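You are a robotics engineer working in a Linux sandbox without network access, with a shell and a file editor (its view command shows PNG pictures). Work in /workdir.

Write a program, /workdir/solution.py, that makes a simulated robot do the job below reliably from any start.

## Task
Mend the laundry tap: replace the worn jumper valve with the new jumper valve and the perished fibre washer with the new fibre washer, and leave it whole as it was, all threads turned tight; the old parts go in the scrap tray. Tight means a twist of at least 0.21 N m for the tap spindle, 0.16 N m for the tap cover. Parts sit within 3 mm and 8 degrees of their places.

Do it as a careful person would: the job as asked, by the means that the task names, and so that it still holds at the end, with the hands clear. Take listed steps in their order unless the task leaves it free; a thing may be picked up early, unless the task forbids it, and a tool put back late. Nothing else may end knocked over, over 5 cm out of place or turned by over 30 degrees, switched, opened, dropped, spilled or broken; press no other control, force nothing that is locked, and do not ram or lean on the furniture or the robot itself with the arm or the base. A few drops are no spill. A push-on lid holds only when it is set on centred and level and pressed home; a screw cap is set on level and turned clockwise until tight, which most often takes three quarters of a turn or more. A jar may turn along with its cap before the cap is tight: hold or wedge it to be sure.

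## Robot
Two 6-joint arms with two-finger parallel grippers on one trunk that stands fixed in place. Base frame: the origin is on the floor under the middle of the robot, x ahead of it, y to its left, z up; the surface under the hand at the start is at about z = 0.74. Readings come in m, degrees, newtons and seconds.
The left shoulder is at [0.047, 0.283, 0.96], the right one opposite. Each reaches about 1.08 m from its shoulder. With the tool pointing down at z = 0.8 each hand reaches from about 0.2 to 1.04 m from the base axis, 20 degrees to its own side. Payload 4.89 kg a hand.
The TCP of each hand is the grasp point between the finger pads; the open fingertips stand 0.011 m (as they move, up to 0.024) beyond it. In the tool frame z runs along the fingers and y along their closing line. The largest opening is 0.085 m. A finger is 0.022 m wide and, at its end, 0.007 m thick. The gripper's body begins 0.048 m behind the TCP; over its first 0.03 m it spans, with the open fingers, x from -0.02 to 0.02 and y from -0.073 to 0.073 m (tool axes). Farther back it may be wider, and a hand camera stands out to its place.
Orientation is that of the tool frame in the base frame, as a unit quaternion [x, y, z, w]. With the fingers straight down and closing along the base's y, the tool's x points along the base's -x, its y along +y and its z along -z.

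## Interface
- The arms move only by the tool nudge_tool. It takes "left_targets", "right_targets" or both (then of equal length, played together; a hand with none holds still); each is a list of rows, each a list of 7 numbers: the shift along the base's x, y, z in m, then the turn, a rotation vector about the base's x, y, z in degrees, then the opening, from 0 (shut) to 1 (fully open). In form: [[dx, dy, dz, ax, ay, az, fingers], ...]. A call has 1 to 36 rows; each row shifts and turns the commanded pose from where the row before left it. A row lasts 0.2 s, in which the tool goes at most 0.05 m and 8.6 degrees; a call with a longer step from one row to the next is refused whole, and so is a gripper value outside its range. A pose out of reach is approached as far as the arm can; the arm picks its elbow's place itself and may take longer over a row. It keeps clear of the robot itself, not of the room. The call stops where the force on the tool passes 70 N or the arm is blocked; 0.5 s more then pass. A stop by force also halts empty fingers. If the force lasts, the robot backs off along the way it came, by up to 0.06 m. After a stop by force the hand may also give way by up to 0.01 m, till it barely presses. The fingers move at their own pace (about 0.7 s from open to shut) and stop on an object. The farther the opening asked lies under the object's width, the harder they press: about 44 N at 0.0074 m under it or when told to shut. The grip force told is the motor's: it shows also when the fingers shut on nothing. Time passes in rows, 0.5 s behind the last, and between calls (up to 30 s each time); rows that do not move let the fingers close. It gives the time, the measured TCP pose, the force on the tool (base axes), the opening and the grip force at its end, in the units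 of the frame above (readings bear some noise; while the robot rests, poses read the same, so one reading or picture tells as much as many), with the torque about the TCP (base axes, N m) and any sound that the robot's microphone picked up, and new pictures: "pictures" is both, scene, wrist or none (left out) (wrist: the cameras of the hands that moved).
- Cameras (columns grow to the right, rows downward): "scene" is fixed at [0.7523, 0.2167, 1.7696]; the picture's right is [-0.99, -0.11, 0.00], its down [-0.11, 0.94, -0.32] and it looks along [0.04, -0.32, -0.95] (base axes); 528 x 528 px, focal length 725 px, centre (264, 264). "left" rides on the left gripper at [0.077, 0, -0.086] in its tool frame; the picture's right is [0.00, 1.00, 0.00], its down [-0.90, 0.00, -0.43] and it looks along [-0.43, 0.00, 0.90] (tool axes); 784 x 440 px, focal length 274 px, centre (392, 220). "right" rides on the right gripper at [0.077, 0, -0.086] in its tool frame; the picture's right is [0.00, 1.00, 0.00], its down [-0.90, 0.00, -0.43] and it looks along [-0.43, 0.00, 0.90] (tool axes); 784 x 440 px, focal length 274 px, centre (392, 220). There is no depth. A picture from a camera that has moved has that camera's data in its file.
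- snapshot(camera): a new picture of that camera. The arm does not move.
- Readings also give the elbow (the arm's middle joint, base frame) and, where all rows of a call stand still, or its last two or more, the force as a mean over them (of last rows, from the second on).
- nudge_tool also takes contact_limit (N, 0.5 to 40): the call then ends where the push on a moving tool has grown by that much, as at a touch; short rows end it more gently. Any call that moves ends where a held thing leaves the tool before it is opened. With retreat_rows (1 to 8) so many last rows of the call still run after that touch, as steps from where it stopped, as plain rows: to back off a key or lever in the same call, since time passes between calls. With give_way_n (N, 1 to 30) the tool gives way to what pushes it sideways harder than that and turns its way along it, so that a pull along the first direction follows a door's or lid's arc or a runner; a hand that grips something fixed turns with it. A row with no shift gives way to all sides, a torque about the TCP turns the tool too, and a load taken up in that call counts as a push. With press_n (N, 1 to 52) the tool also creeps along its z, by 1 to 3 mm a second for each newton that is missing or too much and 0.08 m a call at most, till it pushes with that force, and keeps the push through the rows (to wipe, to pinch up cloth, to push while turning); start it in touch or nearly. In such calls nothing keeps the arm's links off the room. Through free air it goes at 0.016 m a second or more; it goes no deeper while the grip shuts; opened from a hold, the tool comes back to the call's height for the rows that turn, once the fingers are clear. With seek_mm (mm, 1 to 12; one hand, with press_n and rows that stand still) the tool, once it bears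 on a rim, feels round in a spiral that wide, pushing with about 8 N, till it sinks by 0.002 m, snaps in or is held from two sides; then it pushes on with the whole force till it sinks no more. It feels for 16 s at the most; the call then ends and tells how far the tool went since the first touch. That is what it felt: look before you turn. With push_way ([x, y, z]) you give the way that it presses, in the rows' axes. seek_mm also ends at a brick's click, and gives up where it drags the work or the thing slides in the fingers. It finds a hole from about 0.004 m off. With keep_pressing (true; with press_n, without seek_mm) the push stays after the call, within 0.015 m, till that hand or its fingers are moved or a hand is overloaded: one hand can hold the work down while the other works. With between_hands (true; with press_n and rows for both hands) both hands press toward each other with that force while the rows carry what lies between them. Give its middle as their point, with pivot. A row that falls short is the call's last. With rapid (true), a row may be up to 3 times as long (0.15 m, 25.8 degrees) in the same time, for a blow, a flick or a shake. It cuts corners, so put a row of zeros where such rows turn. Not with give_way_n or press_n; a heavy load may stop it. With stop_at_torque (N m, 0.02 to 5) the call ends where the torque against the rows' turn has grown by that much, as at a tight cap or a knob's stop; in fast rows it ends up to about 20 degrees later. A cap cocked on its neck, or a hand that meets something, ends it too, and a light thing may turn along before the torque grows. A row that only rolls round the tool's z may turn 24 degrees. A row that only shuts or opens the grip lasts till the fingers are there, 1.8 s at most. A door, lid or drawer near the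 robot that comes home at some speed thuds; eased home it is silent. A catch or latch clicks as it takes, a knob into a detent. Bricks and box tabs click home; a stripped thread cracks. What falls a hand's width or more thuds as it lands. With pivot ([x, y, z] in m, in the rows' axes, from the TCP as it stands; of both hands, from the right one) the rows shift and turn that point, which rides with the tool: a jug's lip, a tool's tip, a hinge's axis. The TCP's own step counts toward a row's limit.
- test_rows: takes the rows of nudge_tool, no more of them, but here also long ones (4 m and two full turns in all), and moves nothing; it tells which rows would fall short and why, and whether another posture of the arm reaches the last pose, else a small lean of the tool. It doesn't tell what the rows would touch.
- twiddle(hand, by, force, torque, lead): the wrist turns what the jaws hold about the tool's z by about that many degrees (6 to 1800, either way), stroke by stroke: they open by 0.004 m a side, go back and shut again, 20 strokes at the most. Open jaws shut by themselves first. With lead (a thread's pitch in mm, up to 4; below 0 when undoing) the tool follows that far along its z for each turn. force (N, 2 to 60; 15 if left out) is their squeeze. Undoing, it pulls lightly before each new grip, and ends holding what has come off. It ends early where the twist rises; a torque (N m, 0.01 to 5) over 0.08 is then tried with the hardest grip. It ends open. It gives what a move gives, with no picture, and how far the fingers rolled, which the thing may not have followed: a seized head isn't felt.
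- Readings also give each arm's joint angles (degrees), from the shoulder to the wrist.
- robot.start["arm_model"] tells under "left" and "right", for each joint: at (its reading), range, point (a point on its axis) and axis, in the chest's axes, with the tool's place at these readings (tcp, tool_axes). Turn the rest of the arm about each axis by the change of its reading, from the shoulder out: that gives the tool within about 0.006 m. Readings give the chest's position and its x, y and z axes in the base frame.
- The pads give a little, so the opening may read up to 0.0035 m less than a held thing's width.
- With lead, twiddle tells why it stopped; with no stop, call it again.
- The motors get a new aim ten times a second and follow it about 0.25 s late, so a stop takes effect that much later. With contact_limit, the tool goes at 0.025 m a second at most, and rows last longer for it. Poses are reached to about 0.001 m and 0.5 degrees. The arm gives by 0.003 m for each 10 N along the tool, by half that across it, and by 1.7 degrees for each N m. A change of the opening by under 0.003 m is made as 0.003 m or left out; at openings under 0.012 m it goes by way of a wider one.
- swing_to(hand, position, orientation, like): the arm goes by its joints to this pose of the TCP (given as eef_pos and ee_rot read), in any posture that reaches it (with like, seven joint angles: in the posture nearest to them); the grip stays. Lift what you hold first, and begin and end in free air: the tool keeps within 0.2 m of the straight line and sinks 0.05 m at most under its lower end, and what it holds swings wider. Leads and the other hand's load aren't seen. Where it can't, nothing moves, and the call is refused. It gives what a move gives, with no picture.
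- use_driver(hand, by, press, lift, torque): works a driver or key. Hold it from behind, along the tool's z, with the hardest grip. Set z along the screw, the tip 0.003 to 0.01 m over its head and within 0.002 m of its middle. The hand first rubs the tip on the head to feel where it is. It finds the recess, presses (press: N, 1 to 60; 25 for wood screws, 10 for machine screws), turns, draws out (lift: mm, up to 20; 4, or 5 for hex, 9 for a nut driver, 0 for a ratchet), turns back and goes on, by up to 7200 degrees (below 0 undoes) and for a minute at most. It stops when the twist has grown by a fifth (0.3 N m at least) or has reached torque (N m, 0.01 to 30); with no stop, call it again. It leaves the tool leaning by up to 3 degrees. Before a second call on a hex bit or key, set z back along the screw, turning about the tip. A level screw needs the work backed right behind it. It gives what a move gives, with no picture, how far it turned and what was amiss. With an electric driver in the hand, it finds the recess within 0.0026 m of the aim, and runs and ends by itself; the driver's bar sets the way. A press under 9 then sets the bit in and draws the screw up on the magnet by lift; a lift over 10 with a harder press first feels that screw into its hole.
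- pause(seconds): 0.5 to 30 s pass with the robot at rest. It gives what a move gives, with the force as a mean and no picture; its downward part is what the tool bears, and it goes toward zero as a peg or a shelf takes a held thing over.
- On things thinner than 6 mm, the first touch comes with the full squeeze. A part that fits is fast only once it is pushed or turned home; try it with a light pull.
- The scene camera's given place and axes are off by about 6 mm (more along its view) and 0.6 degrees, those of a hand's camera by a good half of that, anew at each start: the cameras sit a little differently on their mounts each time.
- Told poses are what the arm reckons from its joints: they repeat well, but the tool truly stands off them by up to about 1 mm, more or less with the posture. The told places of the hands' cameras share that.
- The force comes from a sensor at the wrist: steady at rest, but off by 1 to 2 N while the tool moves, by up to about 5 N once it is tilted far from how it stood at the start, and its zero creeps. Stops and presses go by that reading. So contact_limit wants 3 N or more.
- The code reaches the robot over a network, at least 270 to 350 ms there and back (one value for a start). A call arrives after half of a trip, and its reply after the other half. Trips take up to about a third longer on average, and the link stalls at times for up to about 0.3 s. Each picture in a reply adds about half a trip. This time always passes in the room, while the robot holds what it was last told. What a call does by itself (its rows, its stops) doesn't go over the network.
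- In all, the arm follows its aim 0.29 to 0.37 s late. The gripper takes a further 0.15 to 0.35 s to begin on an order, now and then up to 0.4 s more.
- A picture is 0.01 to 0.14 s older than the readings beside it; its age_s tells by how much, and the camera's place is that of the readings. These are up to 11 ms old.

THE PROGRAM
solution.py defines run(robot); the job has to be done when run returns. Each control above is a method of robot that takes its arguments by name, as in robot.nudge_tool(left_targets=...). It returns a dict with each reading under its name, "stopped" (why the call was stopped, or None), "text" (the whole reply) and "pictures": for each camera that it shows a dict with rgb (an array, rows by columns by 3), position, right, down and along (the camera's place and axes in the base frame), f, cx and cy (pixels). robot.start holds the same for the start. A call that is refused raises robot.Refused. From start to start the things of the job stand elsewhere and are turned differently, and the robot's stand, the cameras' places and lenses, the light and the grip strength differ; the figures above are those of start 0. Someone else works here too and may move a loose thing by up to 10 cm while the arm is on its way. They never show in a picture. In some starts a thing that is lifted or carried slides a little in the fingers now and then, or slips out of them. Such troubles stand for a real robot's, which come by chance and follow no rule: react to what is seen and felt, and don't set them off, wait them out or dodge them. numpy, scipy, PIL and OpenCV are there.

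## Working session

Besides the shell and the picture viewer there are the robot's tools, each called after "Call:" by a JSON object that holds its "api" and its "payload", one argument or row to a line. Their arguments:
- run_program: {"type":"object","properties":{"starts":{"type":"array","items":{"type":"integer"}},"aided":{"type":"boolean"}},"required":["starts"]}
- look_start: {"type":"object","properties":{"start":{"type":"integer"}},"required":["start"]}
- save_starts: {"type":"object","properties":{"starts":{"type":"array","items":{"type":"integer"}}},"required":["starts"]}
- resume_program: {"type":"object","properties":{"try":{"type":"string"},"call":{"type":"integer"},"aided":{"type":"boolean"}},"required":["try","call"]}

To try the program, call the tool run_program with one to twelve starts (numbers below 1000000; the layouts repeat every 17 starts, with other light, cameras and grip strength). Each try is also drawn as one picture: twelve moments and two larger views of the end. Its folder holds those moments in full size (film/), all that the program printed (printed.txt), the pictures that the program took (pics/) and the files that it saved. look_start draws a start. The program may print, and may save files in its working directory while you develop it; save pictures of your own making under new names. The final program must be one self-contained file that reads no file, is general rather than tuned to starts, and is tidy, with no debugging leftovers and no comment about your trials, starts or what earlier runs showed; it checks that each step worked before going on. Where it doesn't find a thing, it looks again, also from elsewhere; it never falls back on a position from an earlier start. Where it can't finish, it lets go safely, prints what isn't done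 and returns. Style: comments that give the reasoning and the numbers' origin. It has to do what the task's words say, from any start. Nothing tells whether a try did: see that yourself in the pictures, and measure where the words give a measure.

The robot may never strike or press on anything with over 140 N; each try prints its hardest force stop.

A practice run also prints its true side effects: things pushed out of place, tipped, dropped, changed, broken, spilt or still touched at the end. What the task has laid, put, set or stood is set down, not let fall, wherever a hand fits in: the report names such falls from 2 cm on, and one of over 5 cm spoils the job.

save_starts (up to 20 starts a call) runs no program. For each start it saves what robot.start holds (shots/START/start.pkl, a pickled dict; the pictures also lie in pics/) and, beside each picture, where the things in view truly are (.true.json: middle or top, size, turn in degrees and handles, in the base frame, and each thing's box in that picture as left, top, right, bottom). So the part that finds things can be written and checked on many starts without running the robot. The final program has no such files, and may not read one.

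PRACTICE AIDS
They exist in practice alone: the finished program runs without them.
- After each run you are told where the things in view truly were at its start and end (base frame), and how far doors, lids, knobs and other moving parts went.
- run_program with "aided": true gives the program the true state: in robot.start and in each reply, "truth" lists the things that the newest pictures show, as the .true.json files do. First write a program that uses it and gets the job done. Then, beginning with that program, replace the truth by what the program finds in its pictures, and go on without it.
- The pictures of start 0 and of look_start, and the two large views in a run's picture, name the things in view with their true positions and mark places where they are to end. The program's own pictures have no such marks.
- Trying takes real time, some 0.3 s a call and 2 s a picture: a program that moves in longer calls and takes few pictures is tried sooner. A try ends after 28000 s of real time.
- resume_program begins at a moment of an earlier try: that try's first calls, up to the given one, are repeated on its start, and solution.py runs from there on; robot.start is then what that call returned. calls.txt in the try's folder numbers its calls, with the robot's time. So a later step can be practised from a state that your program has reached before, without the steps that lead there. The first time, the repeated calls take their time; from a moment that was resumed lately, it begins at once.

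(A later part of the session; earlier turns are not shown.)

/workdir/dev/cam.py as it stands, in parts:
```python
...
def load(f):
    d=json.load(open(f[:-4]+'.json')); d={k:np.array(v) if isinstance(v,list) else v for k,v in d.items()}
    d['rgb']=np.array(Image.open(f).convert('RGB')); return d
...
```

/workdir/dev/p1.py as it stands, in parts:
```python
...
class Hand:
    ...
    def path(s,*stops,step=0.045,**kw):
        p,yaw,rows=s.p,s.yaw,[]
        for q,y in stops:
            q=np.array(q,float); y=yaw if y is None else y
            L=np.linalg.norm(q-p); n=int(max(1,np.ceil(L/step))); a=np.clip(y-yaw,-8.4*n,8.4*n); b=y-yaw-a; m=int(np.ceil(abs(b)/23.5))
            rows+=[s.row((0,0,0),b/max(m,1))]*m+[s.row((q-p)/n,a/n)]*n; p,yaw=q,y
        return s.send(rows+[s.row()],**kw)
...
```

```bash
cd /workdir; for d in runs/024_*; do echo == $d; grep -E "MOVED|SLID|LOST|FAIL|DONE|STOP" $d/log.txt | cut -c1-200; done
```

```text
== runs/024_start107
       lifted tap spindle [-0.4 -0.2  2.1] tilt 0 SLID
       arrived tap spindle [-0.2  0.1  1.8] tilt 0 SLID
DONE
== runs/024_start108
       gripped fibre washer [-0.1 -0.8 -0.4] tilt 3 SLID
       lifted fibre washer [-0.2 -0.6 -0.6] tilt 3 SLID
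       arrived fibre washer [-0.1 -0.5 -0.2] tilt 3 SLID
DONE
== runs/024_start109
       lifted fibre washer [-1.4  0.2 -6. ] tilt 1 SLID
       arrived fibre washer [-0.6  0.3 -6.2] tilt 1 SLID
DONE
== runs/024_start110
DONE
== runs/024_start112
       gripped worn jumper valve [ 0.1 -1.8  0.1] tilt 0 SLID
       arrived perished fibre washer [-1.8  0.2 -0.5] tilt 0 SLID
DONE
== runs/024_start113
       lifted tap cover [0.1 0.3 2.5] tilt 0 SLID
       arrived tap cover [ 0.4 -0.4  2.6] tilt 0 SLID
       lifted tap spindle [ -7.  -56.3 153.1] tilt 90 SLID
 217.5 LOST [0.8205, -0.1181, 0.9396] yaw 149.5 F [-1.0, -0.4, -0.7] Tz -0.01 w 0.0 20.1 stopped in row 3 (right hand): the held thing left the tool; the commanded pose is now the 
   LOST {'name': 'tap spindle', 'centre': [0.843, -0.066, 0.785], 'size': [0.029, 0.033, 0.068], 'yaw': 74.0, 'tilt': 90, 'foot_top_z': [0.771, 0.8]}
       gripped worn jumper valve [-6.3  8.2 -3.1] tilt 44 SLID
 237.2 LOST [0.8197, -0.1202, 0.8584] yaw -0.1 F [-5.4, -9.0, 5.6] Tz -0.05 w 0.0 28.0  
   LOST {'name': 'worn jumper valve', 'centre': [0.826, -0.112, 0.835], 'size': [0.018, 0.018, 0.036], 'yaw': 160.0, 'tilt': 44, 'foot_top_z': [0.813, 0.856]}
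       lifted worn jumper valve [-5.5  4.8 75.8] tilt 36 SLID
 243.1 LOST [0.8195, -0.1178, 0.9363] yaw -0.0 F [-0.8, 0.1, -0.3] Tz -0.03 w 0.0 28.1  
   LOST {'name': 'worn jumper valve', 'centre': [0.825, -0.113, 0.834], 'size': [0.018, 0.018, 0.036], 'yaw': 163.0, 'tilt': 36, 'foot_top_z': [0.812, 0.856]}
FAIL lying worn jumper valve
== runs/024_start114
DONE
== runs/024_start115
DONE
== runs/024_start116
DONE
== runs/024_start118
DONE
== runs/024_start119
       lifted tap cover [-0.2 -1.2  3.1] tilt 0 SLID
       arrived tap cover [0.8 1.2 1.9] tilt 0 SLID
       gripped fibre washer [-0.8  0.4 -0.5] tilt 3 SLID
       lifted fibre washer [-0.6  0.2 -0.6] tilt 3 SLID
       arrived fibre washer [-0.7  0.7 -0.6] tilt 3 SLID
       arrived tap spindle [-2.5  0.1  0.5] tilt 1 SLID
DONE
== runs/024_start120
       lifted tap cover [ 0.5  0.1 83.3] tilt 0 SLID
 132.0 LOST [0.8196, -0.1177, 0.9393] yaw 149.4 F [-0.4, 0.2, 0.2] Tz -0.01 w 0.0408 0.1 stopped in row 3 (right hand): the held thing left the tool; the commanded pose is now the 
   LOST {'name': 'tap cover', 'centre': [0.82, -0.118, 0.844], 'size': [0.052, 0.052, 0.046], 'yaw': -87.0, 'tilt': 0, 'foot_top_z': [0.821, 0.867]}
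       gripped tap spindle [-4.4 -0.2 32. ] tilt 0 SLID
 153.1 LOST [0.8239, -0.116, 0.8915] yaw -150.4 F [0.3, -0.7, 1.4] Tz 0.01 w 0.01 44.6 stopped in row 1 (right hand): the held thing left the tool; the commanded pose is now the ['stops so far: 2, the
   LOST {'name': 'tap spindle', 'centre': [0.82, -0.118, 0.858], 'size': [0.029, 0.033, 0.068], 'yaw': 174.0, 'tilt': 0, 'foot_top_z': [0.824, 0.892]}
FAIL undo
```

```bash
cd /workdir; sed -n '18,60p' runs/024_start113/log.txt | cut -c1-250; echo; sed -n '14,40p' runs/024_start120/log.txt | cut -c1-250
```

```text
       gripped tap cover [ 0.9 -0.3  0.9] tilt 0 
  89.3 undo 0 [0.8194, -0.1174, 0.8525] yaw 149.9 F [-2.0, 1.3, -4.6] Tz -0.04 w 0.0521 34.7  
 101.5 undo 1 [0.82, -0.1178, 0.8542] yaw 150.0 F [-1.1, -0.7, -5.9] Tz -0.04 w 0.0521 34.1  
 112.6 undo 2 [0.8204, -0.118, 0.8556] yaw 149.9 F [-2.0, -0.2, -6.0] Tz -0.06 w 0.0521 34.5  
 127.5 undo 3 [0.8196, -0.1177, 0.8575] yaw 149.8 F [-2.4, 1.9, -4.7] Tz -0.04 w 0.0521 35.0  
 138.4 undo 4 [0.82, -0.1178, 0.8597] yaw 149.9 F [-1.4, -0.3, -1.4] Tz 0.0 w 0.0521 34.6  
 139.6 pull [0.82, -0.1175, 0.8627] yaw 149.9 F [-0.9, 0.0, -1.1] Tz -0.01 w 0.0521 34.3  
   spot tap cover [-0.18  0.04] 0.031
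       lifted tap cover [0.1 0.3 2.5] tilt 0 SLID
       arrived tap cover [ 0.4 -0.4  2.6] tilt 0 SLID
 148.1 set tap cover [0.6399, -0.0786, 0.7864] yaw 0.1 F [-1.3, -0.7, -0.2] Tz 0.01 w 0.0521 34.8 stopped in row 4 (right hand): the force on the tool changed by as much as was asked; the  
       {'name': 'tap cover', 'centre': [0.639, -0.079, 0.772], 'size': [0.052, 0.052, 0.046], 'yaw': 90.0, 'tilt': 0, 'foot_top_z': [0.749, 0.795]}
 163.9 grip tap spindle [0.82, -0.1179, 0.8602] yaw -150.2 F [-2.2, -0.5, 0.6] Tz 0.04 w 0.0284 34.8  
       gripped tap spindle [-0.   0.1  0.7] tilt 0 
 168.4 undo 0 [0.8202, -0.1179, 0.8615] yaw 149.9 F [3.4, -0.7, -3.9] Tz -0.03 w 0.0284 34.2  
 178.9 undo 1 [0.8198, -0.1178, 0.8627] yaw 149.7 F [-0.4, -1.7, -4.8] Tz -0.02 w 0.0284 34.5  
 189.4 undo 2 [0.82, -0.1178, 0.8637] yaw 149.7 F [-1.2, -1.2, -6.0] Tz -0.03 w 0.0284 34.9  
 200.8 undo 3 [0.8204, -0.118, 0.8651] yaw 149.4 F [-1.9, -1.0, -6.0] Tz -0.02 w 0.0284 34.9  
 214.5 undo 4 [0.8207, -0.1182, 0.8677] yaw 149.6 F [-0.5, -0.6, -1.6] Tz 0.0 w 0.0284 34.9  
 215.7 pull [0.8205, -0.1182, 0.8706] yaw 149.5 F [-1.6, -1.1, -1.3] Tz -0.02 w 0.0284 34.7  
   spot tap spindle [-0.12 -0.08] 0.031
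       lifted tap spindle [ -7.  -56.3 153.1] tilt 90 SLID
 217.5 LOST [0.8205, -0.1181, 0.9396] yaw 149.5 F [-1.0, -0.4, -0.7] Tz -0.01 w 0.0 20.1 stopped in row 3 (right hand): the held thing left the tool; the commanded pose is now the 
   LOST {'name': 'tap spindle', 'centre': [0.843, -0.066, 0.785], 'size': [0.029, 0.033, 0.068], 'yaw': 74.0, 'tilt': 90, 'foot_top_z': [0.771, 0.8]}
 237.2 grip worn jumper valve [0.8197, -0.1202, 0.8584] yaw -0.1 F [-5.4, -9.0, 5.6] Tz -0.05 w 0.0 28.0  
       gripped worn jumper valve [-6.3  8.2 -3.1] tilt 44 SLID
 237.2 LOST [0.8197, -0.1202, 0.8584] yaw -0.1 F [-5.4, -9.0, 5.6] Tz -0.05 w 0.0 28.0  
   LOST {'name': 'worn jumper valve', 'centre': [0.826, -0.112, 0.835], 'size': [0.018, 0.018, 0.036], 'yaw': 160.0, 'tilt': 44, 'foot_top_z': [0.813, 0.856]}
       lifted worn jumper valve [-5.5  4.8 75.8] tilt 36 SLID
 243.1 LOST [0.8195, -0.1178, 0.9363] yaw -0.0 F [-0.8, 0.1, -0.3] Tz -0.03 w 0.0 28.1  
   LOST {'name': 'worn jumper valve', 'centre': [0.825, -0.113, 0.834], 'size': [0.018, 0.018, 0.036], 'yaw': 163.0, 'tilt': 36, 'foot_top_z': [0.812, 0.856]}
FAIL lying worn jumper valve

       arrived cross handle [0.  0.4 0.4] tilt 0 
  67.4 set cross handle [0.7799, -0.2282, 0.7699] yaw 0.1 F [0.2, 0.3, 0.6] Tz 0.01 w 0.0576 44.7 stopped in row 4 (right hand): the force on the tool changed by as much as was asked; the  
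       {'name': 'cross handle', 'centre': [0.78, -0.228, 0.759], 'size': [0.058, 0.058, 0.02], 'yaw': -180.0, 'tilt': 0, 'foot_top_z': [0.749, 0.769]}
  79.0 grip tap cover [0.8198, -0.1183, 0.8503] yaw -150.5 F [-0.3, 0.0, 0.2] Tz 0.01 w 0.052 45.0  
       gripped tap cover [ 0.3 -0.2  0.3] tilt 0 
  83.4 undo 0 [0.8199, -0.1182, 0.8515] yaw 149.7 F [-1.1, -0.4, -5.9] Tz -0.04 w 0.052 44.5  
  94.1 undo 1 [0.8198, -0.1183, 0.8528] yaw 149.6 F [-1.1, -0.1, -5.7] Tz -0.01 w 0.052 44.2  
 105.1 undo 2 [0.8202, -0.118, 0.8536] yaw 149.7 F [-0.8, -0.3, -5.5] Tz -0.04 w 0.052 44.6  
 115.9 undo 3 [0.82, -0.1183, 0.8556] yaw 149.5 F [-0.9, 0.1, -3.9] Tz -0.03 w 0.052 44.5  
 129.2 undo 4 [0.8199, -0.118, 0.8589] yaw 149.6 F [-0.2, -0.1, -0.7] Tz 0.0 w 0.052 43.8  
 130.3 pull [0.82, -0.1176, 0.8617] yaw 149.4 F [0.3, -0.4, -1.0] Tz 0.0 w 0.052 44.7  
   spot tap cover [-0.13  0.07] 0.031
       lifted tap cover [ 0.5  0.1 83.3] tilt 0 SLID
 132.0 LOST [0.8196, -0.1177, 0.9393] yaw 149.4 F [-0.4, 0.2, 0.2] Tz -0.01 w 0.0408 0.1 stopped in row 3 (right hand): the held thing left the tool; the commanded pose is now the 
   LOST {'name': 'tap cover', 'centre': [0.82, -0.118, 0.844], 'size': [0.052, 0.052, 0.046], 'yaw': -87.0, 'tilt': 0, 'foot_top_z': [0.821, 0.867]}
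 153.1 grip tap spindle [0.8239, -0.116, 0.8915] yaw -150.4 F [0.3, -0.7, 1.4] Tz 0.01 w 0.01 44.6 stopped in row 1 (right hand): the held thing left the tool; the commanded pose is now the ['stops so far: 2, the hardest at 96 N']
       gripped tap spindle [-4.4 -0.2 32. ] tilt 0 SLID
 153.1 LOST [0.8239, -0.116, 0.8915] yaw -150.4 F [0.3, -0.7, 1.4] Tz 0.01 w 0.01 44.6 stopped in row 1 (right hand): the held thing left the tool; the commanded pose is now the ['stops so far: 2, the hardest at 96 N']
   LOST {'name': 'tap spindle', 'centre': [0.82, -0.118, 0.858], 'size': [0.029, 0.033, 0.068], 'yaw': 174.0, 'tilt': 0, 'foot_top_z': [0.824, 0.892]}
 161.2 undo 0 [0.8212, -0.1177, 0.893] yaw 149.8 F [-11.5, -5.2, -1.0] Tz -0.05 w 0.01 45.0  ['stops so far: 2, the hardest at 96 N']
 172.9 undo 1 [0.82, -0.1175, 0.895] yaw 150.3 F [-0.8, 0.4, -4.0] Tz -0.03 w 0.01 44.7  ['stops so far: 2, the hardest at 96 N']
 186.4 undo 2 [0.8204, -0.118, 0.8974] yaw 150.2 F [3.1, 2.3, -2.9] Tz 0.0 w 0.01 44.9  ['stops so far: 2, the hardest at 96 N']
 187.5 pull [0.8204, -0.118, 0.8974] yaw 150.2 F [3.5, 2.7, -8.4] Tz 0.0 w 0.01 44.6  ['stops so far: 2, the hardest at 96 N']
 201.1 undo 3 [0.8198, -0.1175, 0.8994] yaw 150.3 F [3.3, 2.1, -3.5] Tz -0.02 w 0.01 45.0  ['stops so far: 2, the hardest at 96 N']
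 214.5 undo 4 [0.8195, -0.1173, 0.9012] yaw 150.0 F [-0.3, -1.0, -3.3] Tz -0.06 w 0.01 44.6  ['stops so far: 2, the hardest at 96 N']
 225.5 undo 5 [0.8204, -0.1179, 0.9043] yaw 149.9 F [-1.2, 0.8, -3.1] Tz -0.04 w 0.01 44.9  ['stops so far: 2, the hardest at 96 N']
 239.3 undo 6 [0.8208, -0.1181, 0.9094] yaw 150.3 F [2.2, 2.0, 3.0] Tz -0.03 w 0.006 42.9  ['stops so far: 2, the hardest at 96 N']
```

```bash
cd /workdir; for d in runs/024_*; do echo == $d; grep -E "^   pull|^   press" $d/log.txt | cut -c1-330;  grep -E " seek | in " $d/log.txt | cut -c1-20 | tr '\n' '|'; echo; done
```

```text
== runs/024_start107
   pull [(0.0, -5.3), (0.0, -7.2), (0.0, -9.0), (0.0, -10.9), (0.0, -12.5), (7.6, 0.2)]
   press [(0.9124, 4.1), (0.9123, 7.4), (0.9122, 11.1), (0.9121, 14.6), (0.9111, 17.1), (0.9111, 20.3), (0.9109, 23.9), (0.9107, 25.3), (0.9097, 27.2), (0.9087, 29.0), (0.9086, 32.2), (0.9085, 35.6)]
  27.1 touch button |  52.0 set tap butto|  70.5 set cross han| 154.7 set tap cover| 224.8 set tap spind| 243.3 set worn jump| 265.6 set perished | 288.2 in -0.0008 [0| 316.1 in 0.0020 [0.| 361.3 in -0.0003 [0| 418.9 screw 4 [0.82| 453.5 in 0.0006 [0.| 513.7 screw 4 [0.82| 549.3 in 0.0200 [0.| 555.0 seek [0.8191,| 577.0 in 0.0058 [0.| 583.3 seek [0.8196,| 605.5 touch button |
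== runs/024_start108
   pull [(0.0, -4.7), (0.0, -7.8), (0.0, -11.3), (5.5, 0.9)]
   press [(0.9118, 4.9), (0.9117, 8.1), (0.9116, 12.2), (0.9116, 15.7), (0.9115, 19.2), (0.9105, 21.2), (0.9105, 23.7), (0.9102, 27.3), (0.909, 29.2), (0.9089, 31.8), (0.9089, 35.2), (0.9088, 38.9)]
  27.8 touch button |  46.8 set tap butto|  68.8 set cross han| 143.1 set tap cover| 212.2 set tap spind| 234.6 set worn jump| 253.7 set perished | 273.2 in 0.0002 [0.| 297.8 in 0.0002 [0.| 332.8 in 0.0002 [0.| 392.9 screw 4 [0.82| 423.2 in 0.0006 [0.| 487.8 screw 4 [0.81| 518.8 in 0.0006 [0.| 536.1 in 0.0013 [0.| 542.5 seek [0.8194,| 565.5 touch button |
== runs/024_start109
   pull [(0.0, -6.7), (0.0, -10.9), (0.0, -13.7), (5.2, 1.0)]
   press [(0.912, 4.0), (0.912, 7.6), (0.912, 11.1), (0.9119, 14.8), (0.9119, 18.5), (0.9118, 22.3), (0.9118, 25.7), (0.9096, 25.8), (0.9089, 28.7), (0.9088, 31.1), (0.9088, 34.7), (0.9089, 37.6)]
  29.1 touch button |  50.8 set tap butto|  73.6 set cross han| 151.7 set tap cover| 226.1 set tap spind| 249.2 set worn jump| 273.0 set perished | 301.5 in -0.0003 [0| 330.7 in -0.0029 [0| 371.6 in 0.0000 [0.| 434.8 screw 4 [0.81| 467.9 in 0.0006 [0.| 530.5 screw 4 [0.82| 567.4 in 0.0004 [0.| 589.3 in 0.0018 [0.| 596.3 seek [0.8213,| 620.1 touch button |
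== runs/024_start110
   pull [(0.0, -6.9), (0.0, -10.7), (0.0, -13.7), (6.2, 0.5)]
   press [(0.912, 3.7), (0.9119, 7.4), (0.9119, 11.4), (0.9118, 14.5), (0.9118, 18.1), (0.9117, 21.6), (0.9105, 23.4), (0.9101, 26.4), (0.9089, 29.2), (0.9088, 31.0), (0.9088, 34.7), (0.9087, 38.1)]
  28.2 touch button |  48.4 set tap butto|  67.7 set cross han| 145.6 set tap cover| 226.1 set tap spind| 244.8 set worn jump| 264.9 set perished | 290.0 in -0.0001 [0| 310.8 in 0.0002 [0.| 357.2 in -0.0001 [0| 420.4 screw 4 [0.81| 452.0 in -0.0001 [0| 512.6 screw 4 [0.82| 546.7 in -0.0002 [0| 569.3 in 0.0017 [0.| 576.5 seek [0.8208,| 601.0 touch button |
== runs/024_start112
   pull [(0.0, -5.4), (0.0, -6.8), (0.0, -8.9), (6.2, -0.2)]
   press [(0.9123, 4.4), (0.9121, 7.9), (0.912, 11.0), (0.9111, 14.0), (0.9111, 16.7), (0.911, 20.1), (0.9108, 21.5), (0.9107, 25.0), (0.9105, 28.7), (0.9096, 30.7), (0.909, 33.3), (0.9091, 34.4)]
  25.9 touch button |  45.2 set tap butto|  63.9 set cross han| 146.0 set tap cover| 221.6 set tap spind| 241.2 set worn jump| 263.6 set perished | 288.9 in 0.0005 [0.| 315.6 in 0.0002 [0.| 346.0 in 0.0001 [0.| 402.3 screw 4 [0.82| 433.6 in -0.0004 [0| 499.5 screw 4 [0.81| 527.9 in 0.0201 [0.| 535.4 seek [0.8185,| 555.2 in 0.0016 [0.| 561.6 seek [0.8195,| 583.1 touch button |
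== runs/024_start113
   pull [(0.1, -7.1), (0.1, -11.8), (5.5, 0.2)]
  28.0 touch button |  49.8 set tap butto|  68.8 set cross han| 148.1 set tap cover| 217.5 LOST [0.8205,|
== runs/024_start114
   pull [(0.0, -7.0), (0.0, -11.1), (5.6, 0.3)]
   press [(0.9122, 3.1), (0.9121, 6.9), (0.912, 10.3), (0.912, 13.9), (0.9119, 17.2), (0.9113, 19.7), (0.911, 23.3), (0.9104, 26.3), (0.9091, 26.7), (0.9084, 29.2), (0.9084, 31.7), (0.9083, 35.0)]
  28.3 touch button |  50.1 set tap butto|  68.9 set cross han| 144.0 set tap cover| 215.9 set tap spind| 235.8 set worn jump| 259.9 set perished | 279.9 in 0.0002 [0.| 300.4 in -0.0002 [0| 335.7 in -0.0005 [0| 399.8 screw 4 [0.81| 433.5 in 0.0002 [0.| 493.1 screw 4 [0.82| 528.1 in 0.0007 [0.| 545.8 in 0.0018 [0.| 552.7 seek [0.8207,| 575.8 touch button |
== runs/024_start115
   pull [(0.0, -4.4), (0.0, -8.2), (0.1, -11.5), (0.1, -14.2), (7.4, -0.4)]
   press [(0.9125, 4.6), (0.9125, 7.9), (0.9124, 11.4), (0.9124, 15.0), (0.9123, 18.4), (0.9123, 22.3), (0.9111, 24.3), (0.9108, 27.4), (0.9092, 28.0), (0.909, 31.3), (0.9089, 35.1), (0.9087, 38.6)]
  27.6 touch button |  51.5 set tap butto|  71.5 set cross han| 149.6 set tap cover| 236.5 set tap spind| 254.8 set worn jump| 275.8 set perished | 302.5 in -0.0001 [0| 326.9 in 0.0003 [0.| 367.2 in 0.0000 [0.| 423.2 screw 4 [0.82| 456.8 in 0.0002 [0.| 518.9 screw 4 [0.82| 553.1 in 0.0127 [0.| 569.6 seek [0.8212,| 593.2 in 0.0022 [0.| 599.9 seek [0.8204,| 623.0 touch button |
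== runs/024_start116
   pull [(0.0, -7.4), (4.3, 0.2)]
   press [(0.9125, 4.0), (0.9124, 7.9), (0.9122, 11.1), (0.9113, 13.8), (0.9113, 16.8), (0.9113, 20.6), (0.9113, 24.4), (0.9112, 27.5), (0.909, 27.9), (0.9086, 31.0), (0.9086, 33.2), (0.9085, 45.7)]
  28.4 touch button |  45.4 set tap butto|  67.8 set cross han| 148.1 set tap cover| 219.5 set tap spind| 237.7 set worn jump| 257.5 set perished | 280.7 in 0.0000 [0.| 309.5 in 0.0026 [0.| 351.1 in -0.0004 [0| 417.3 screw 4 [0.82| 444.0 in 0.0004 [0.| 509.7 screw 4 [0.82| 539.9 in -0.0006 [0| 557.7 in 0.0019 [0.| 563.3 seek [0.8193,| 586.4 touch button |
== runs/024_start118
   pull [(0.1, -6.1), (0.1, -8.6), (0.1, -11.0), (0.1, -14.3), (0.1, -17.2), (8.0, 0.4)]
   press [(0.9122, 4.5), (0.9122, 8.0), (0.9121, 11.5), (0.9121, 15.0), (0.912, 18.7), (0.9111, 21.0), (0.911, 24.0), (0.9108, 25.7), (0.9097, 28.4), (0.9092, 30.8), (0.9091, 34.6), (0.9091, 37.8)]
  27.7 touch button |  49.7 set tap butto|  72.5 set cross han| 148.3 set tap cover| 229.1 set tap spind| 248.6 set worn jump| 269.1 set perished | 293.8 in 0.0001 [0.| 320.0 in 0.0003 [0.| 362.5 in -0.0005 [0| 427.6 screw 4 [0.82| 454.1 in 0.0006 [0.| 516.6 screw 4 [0.82| 546.2 in 0.0001 [0.| 563.9 in 0.0018 [0.| 569.6 seek [0.8197,| 593.3 touch button |
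== runs/024_start119
   pull [(0.0, -5.4), (0.1, -6.9), (0.1, -8.6), (0.1, -8.8), (0.1, -10.3), (0.1, -12.2), (0.1, -14.0), (10.1, -0.5)]
   press [(0.9118, 3.4), (0.9117, 7.1), (0.9116, 10.6), (0.9116, 14.4), (0.9116, 17.7), (0.9104, 19.6), (0.9103, 23.3), (0.9101, 24.9), (0.9097, 27.5), (0.9096, 31.6), (0.9095, 35.0), (0.9095, 38.4)]
  27.9 touch button |  55.1 set tap butto|  73.5 set cross han| 154.0 set tap cover| 223.2 set tap spind| 245.3 set worn jump| 264.7 set perished | 290.5 in 0.0003 [0.| 318.3 in 0.0024 [0.| 354.0 in 0.0027 [0.| 419.0 screw 4 [0.82| 446.8 in 0.0011 [0.| 515.1 screw 4 [0.82| 547.4 in 0.0002 [0.| 568.4 in 0.0011 [0.| 573.3 seek [0.8198,| 595.7 touch button |
== runs/024_start120
   pull [(0.0, -6.8), (0.0, -10.9), (0.0, -13.7), (5.3, 0.9)]
  26.4 touch button |  49.6 set tap butto|  67.4 set cross han| 132.0 LOST [0.8196,| 153.1 grip tap spin| 153.1 LOST [0.8239,|
```

```bash
cd /workdir; cat > dev/ds.py <<'EOF'
import pickle,glob,numpy as np,cv2
from PIL import Image
def rec(d): return pickle.load(open(d+'/rec.pkl','rb'))
def T(r): return {t['name']:t for t in r['truth']}
def proj(c,P):
    q=np.atleast_2d(P)-c['position']; z=q@c['along']
    return np.stack([c['cx']+c['f']*(q@c['right'])/z,c['cy']+c['f']*(q@c['down'])/z],-1)
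def crop(c,P,half,sc=2):
    u,v=proj(c,P)[0]; im=Image.fromarray(c['rgb']).crop((int(u)-half,int(v)-half,int(u)+half,int(v)+half))
    return np.array(im.resize((int(2*half*sc),)*2,Image.LANCZOS))
def mont(ims,cols,out='/tmp/m.png'):
    h=max(i.shape[0] for i in ims); w=max(i.shape[1] for i in ims)
    M=np.zeros((h*((len(ims)+cols-1)//cols),w*cols,3),np.uint8)
    for k,i in enumerate(ims):
        if i.ndim==2: i=np.dstack([i]*3)
        M[(k//cols)*h:(k//cols)*h+i.shape[0],(k%cols)*w:(k%cols)*w+i.shape[1]]=i
    Image.fromarray(M).save(out)
EOF
python - <<'EOF'
import sys; sys.path.insert(0,'dev')
from ds import *
R=rec('runs/024_start107'); print([r['tag'] for r in R])
names=['tap button','cross handle','tap cover','tap spindle','jumper valve','fibre washer']
ims=[]
for d in ['107','108','109','110','112','114','115']:
    R=rec('runs/024_start'+d)
    for n in names:
        r=[r for r in R if r['tag']=='hover '+n][0]
        ims.append(crop(r['pic'],T(r)[n]['centre'],70,1.5))
mont(ims,6)
EOF
```

```text
['start', 'clear', 'survey', 'survey', 'calib', 'calib', 'calib', 'calib', 'calib', 'tap before tap button', 'gripped tap button', 'lifted tap button', 'arrived tap button', 'parked tap button', 'tap before cross handle', 'gripped cross handle', 'lifted cross handle', 'arrived cross handle', 'parked cross handle', 'tap before tap cover', 'gripped tap cover', 'lifted tap cover', 'arrived tap cover', 'parked tap cover', 'tap before tap spindle', 'gripped tap spindle', 'lifted tap spindle', 'arrived tap spindle', 'parked tap spindle', 'tap before worn jumper valve', 'gripped worn jumper valve', 'lifted worn jumper valve', 'arrived worn jumper valve', 'parked worn jumper valve', 'tap before perished fibre washer', 'gripped perished fibre washer', 'lifted perished fibre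 washer', 'arrived perished fibre washer', 'parked perished fibre washer', 'hover jumper valve', 'gripped jumper valve', 'lifted jumper valve', 'arrived jumper valve', 'after jumper valve', 'hover fibre washer', 'gripped fibre washer', 'lifted fibre washer', 'arrived fibre washer', 'after fibre washer', 'hover tap spindle', 'gripped tap spindle', 'lifted tap spindle', 'arrived tap spindle', 'after tap spindle', 'hover tap cover', 'gripped tap cover', 'lifted tap cover', 'arrived tap cover', 'after tap cover', 'hover cross handle', 'gripped cross handle', 'lifted cross handle', 'arrived cross handle', 'after cross handle', 'hover tap button', 'gripped tap button', 'lifted tap button', 'arrived tap button', 'after tap button']
```

View /tmp/m.png

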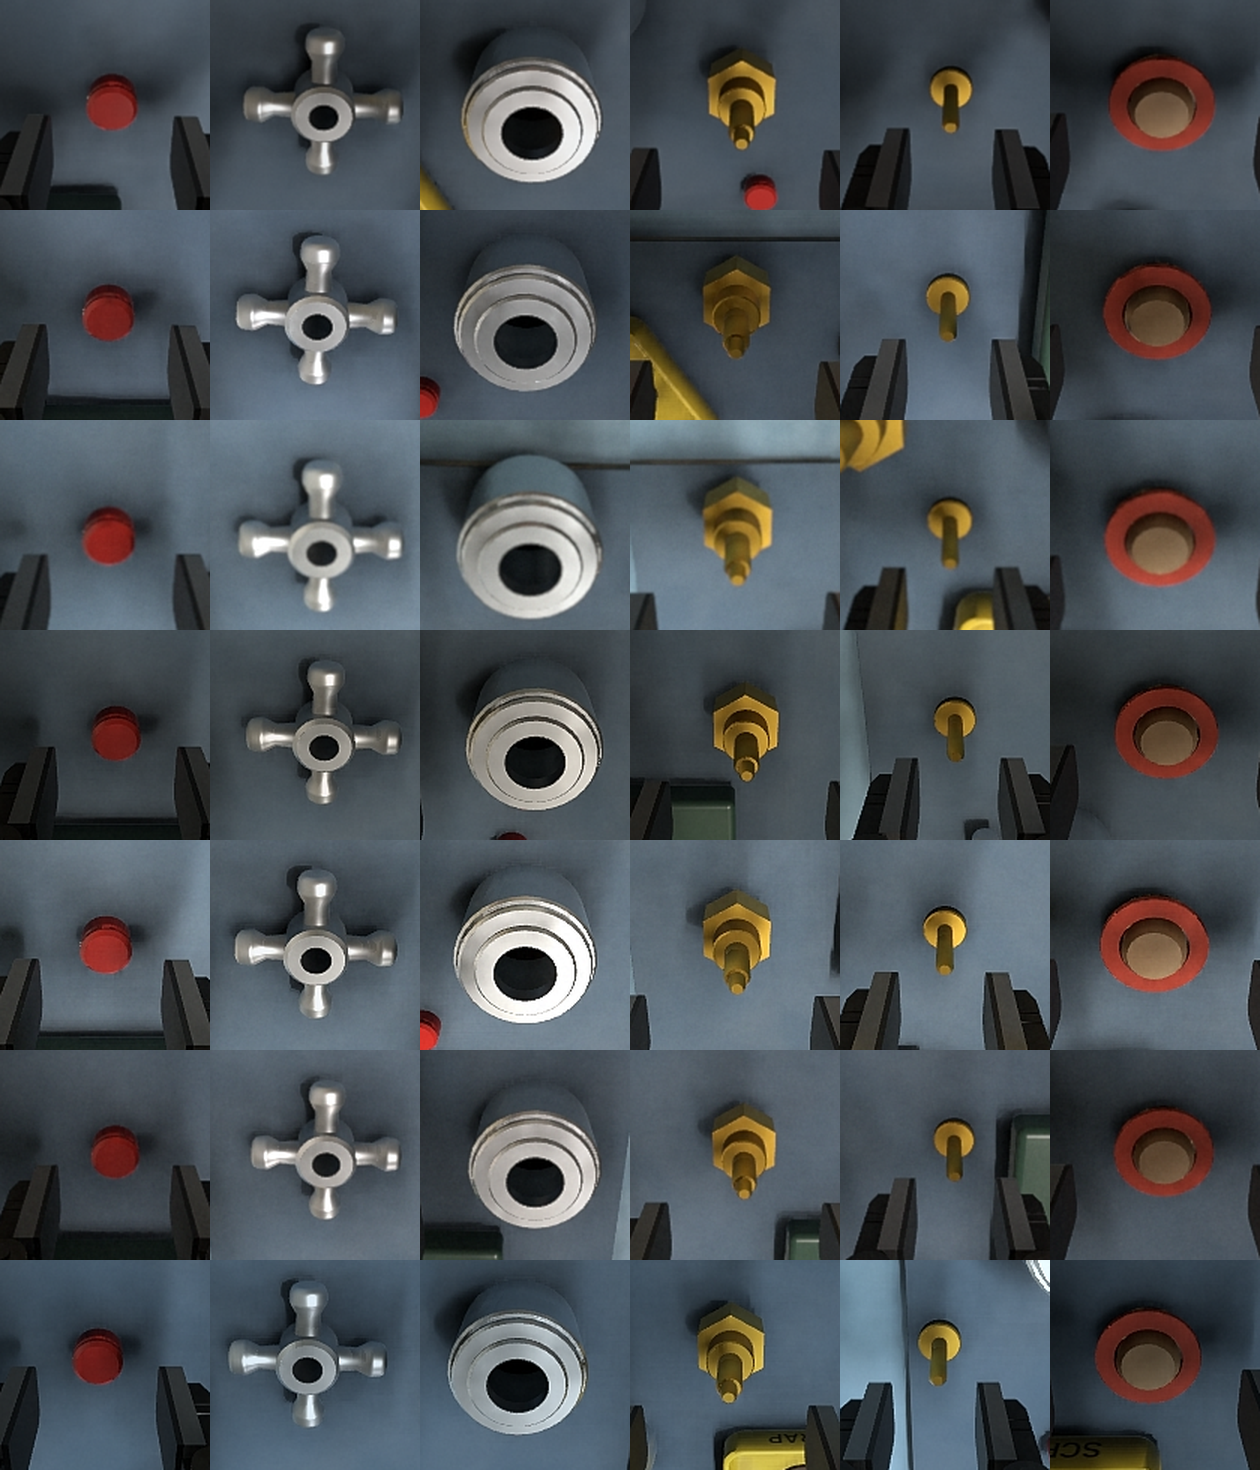

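```bash
cd /workdir; python - <<'EOF'
import sys; sys.path.insert(0,'dev')
from ds import *
ims=[]
tags=['tap before tap button','tap before cross handle','tap before tap cover','tap before tap spindle','tap before worn jumper valve','tap before perished fibre washer','after jumper valve','after fibre washer']
zs=[0.89,0.875,0.85,0.85,0.835,0.83,0.83,0.83]
for d in ['107','108','114']:
    R=rec('runs/024_start'+d); xy=T(R[4])['tap button']['centre'][:2]
    for n,z in zip(tags,zs):
        r=[r for r in R if r['tag']==n][0]
        ims.append(crop(r['pic'],xy+[z],60,1.5))
names=['tap button','cross handle','tap cover','tap spindle','worn jumper valve','perished fibre washer','jumper valve','fibre washer']
for d in ['107','109','114']:
    R=rec('runs/024_start'+d)
    for n in names:
        r=[r for r in R if r['tag']=='lifted '+n][-1]
        ims.append(crop(r['pic'],T(r)[n]['centre'],72,1.25))
mont(ims,8)
R=rec('runs/024_start113'); L=[r for r in R if r['tag'].startswith('lost')]
print([r['tag'] for r in L])
mont([L[0]['pic']['rgb'],L[1]['pic']['rgb'],L[-1]['pic']['rgb'],R[2]['pic']['rgb']],2,'/tmp/n.png')
EOF
```

```text
['lost tap spindle', 'lost tap spindle', 'lost tap spindle', 'lost worn jumper valve', 'lost worn jumper valve', 'lost worn jumper valve', 'lost worn jumper valve', 'lost worn jumper valve']
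```

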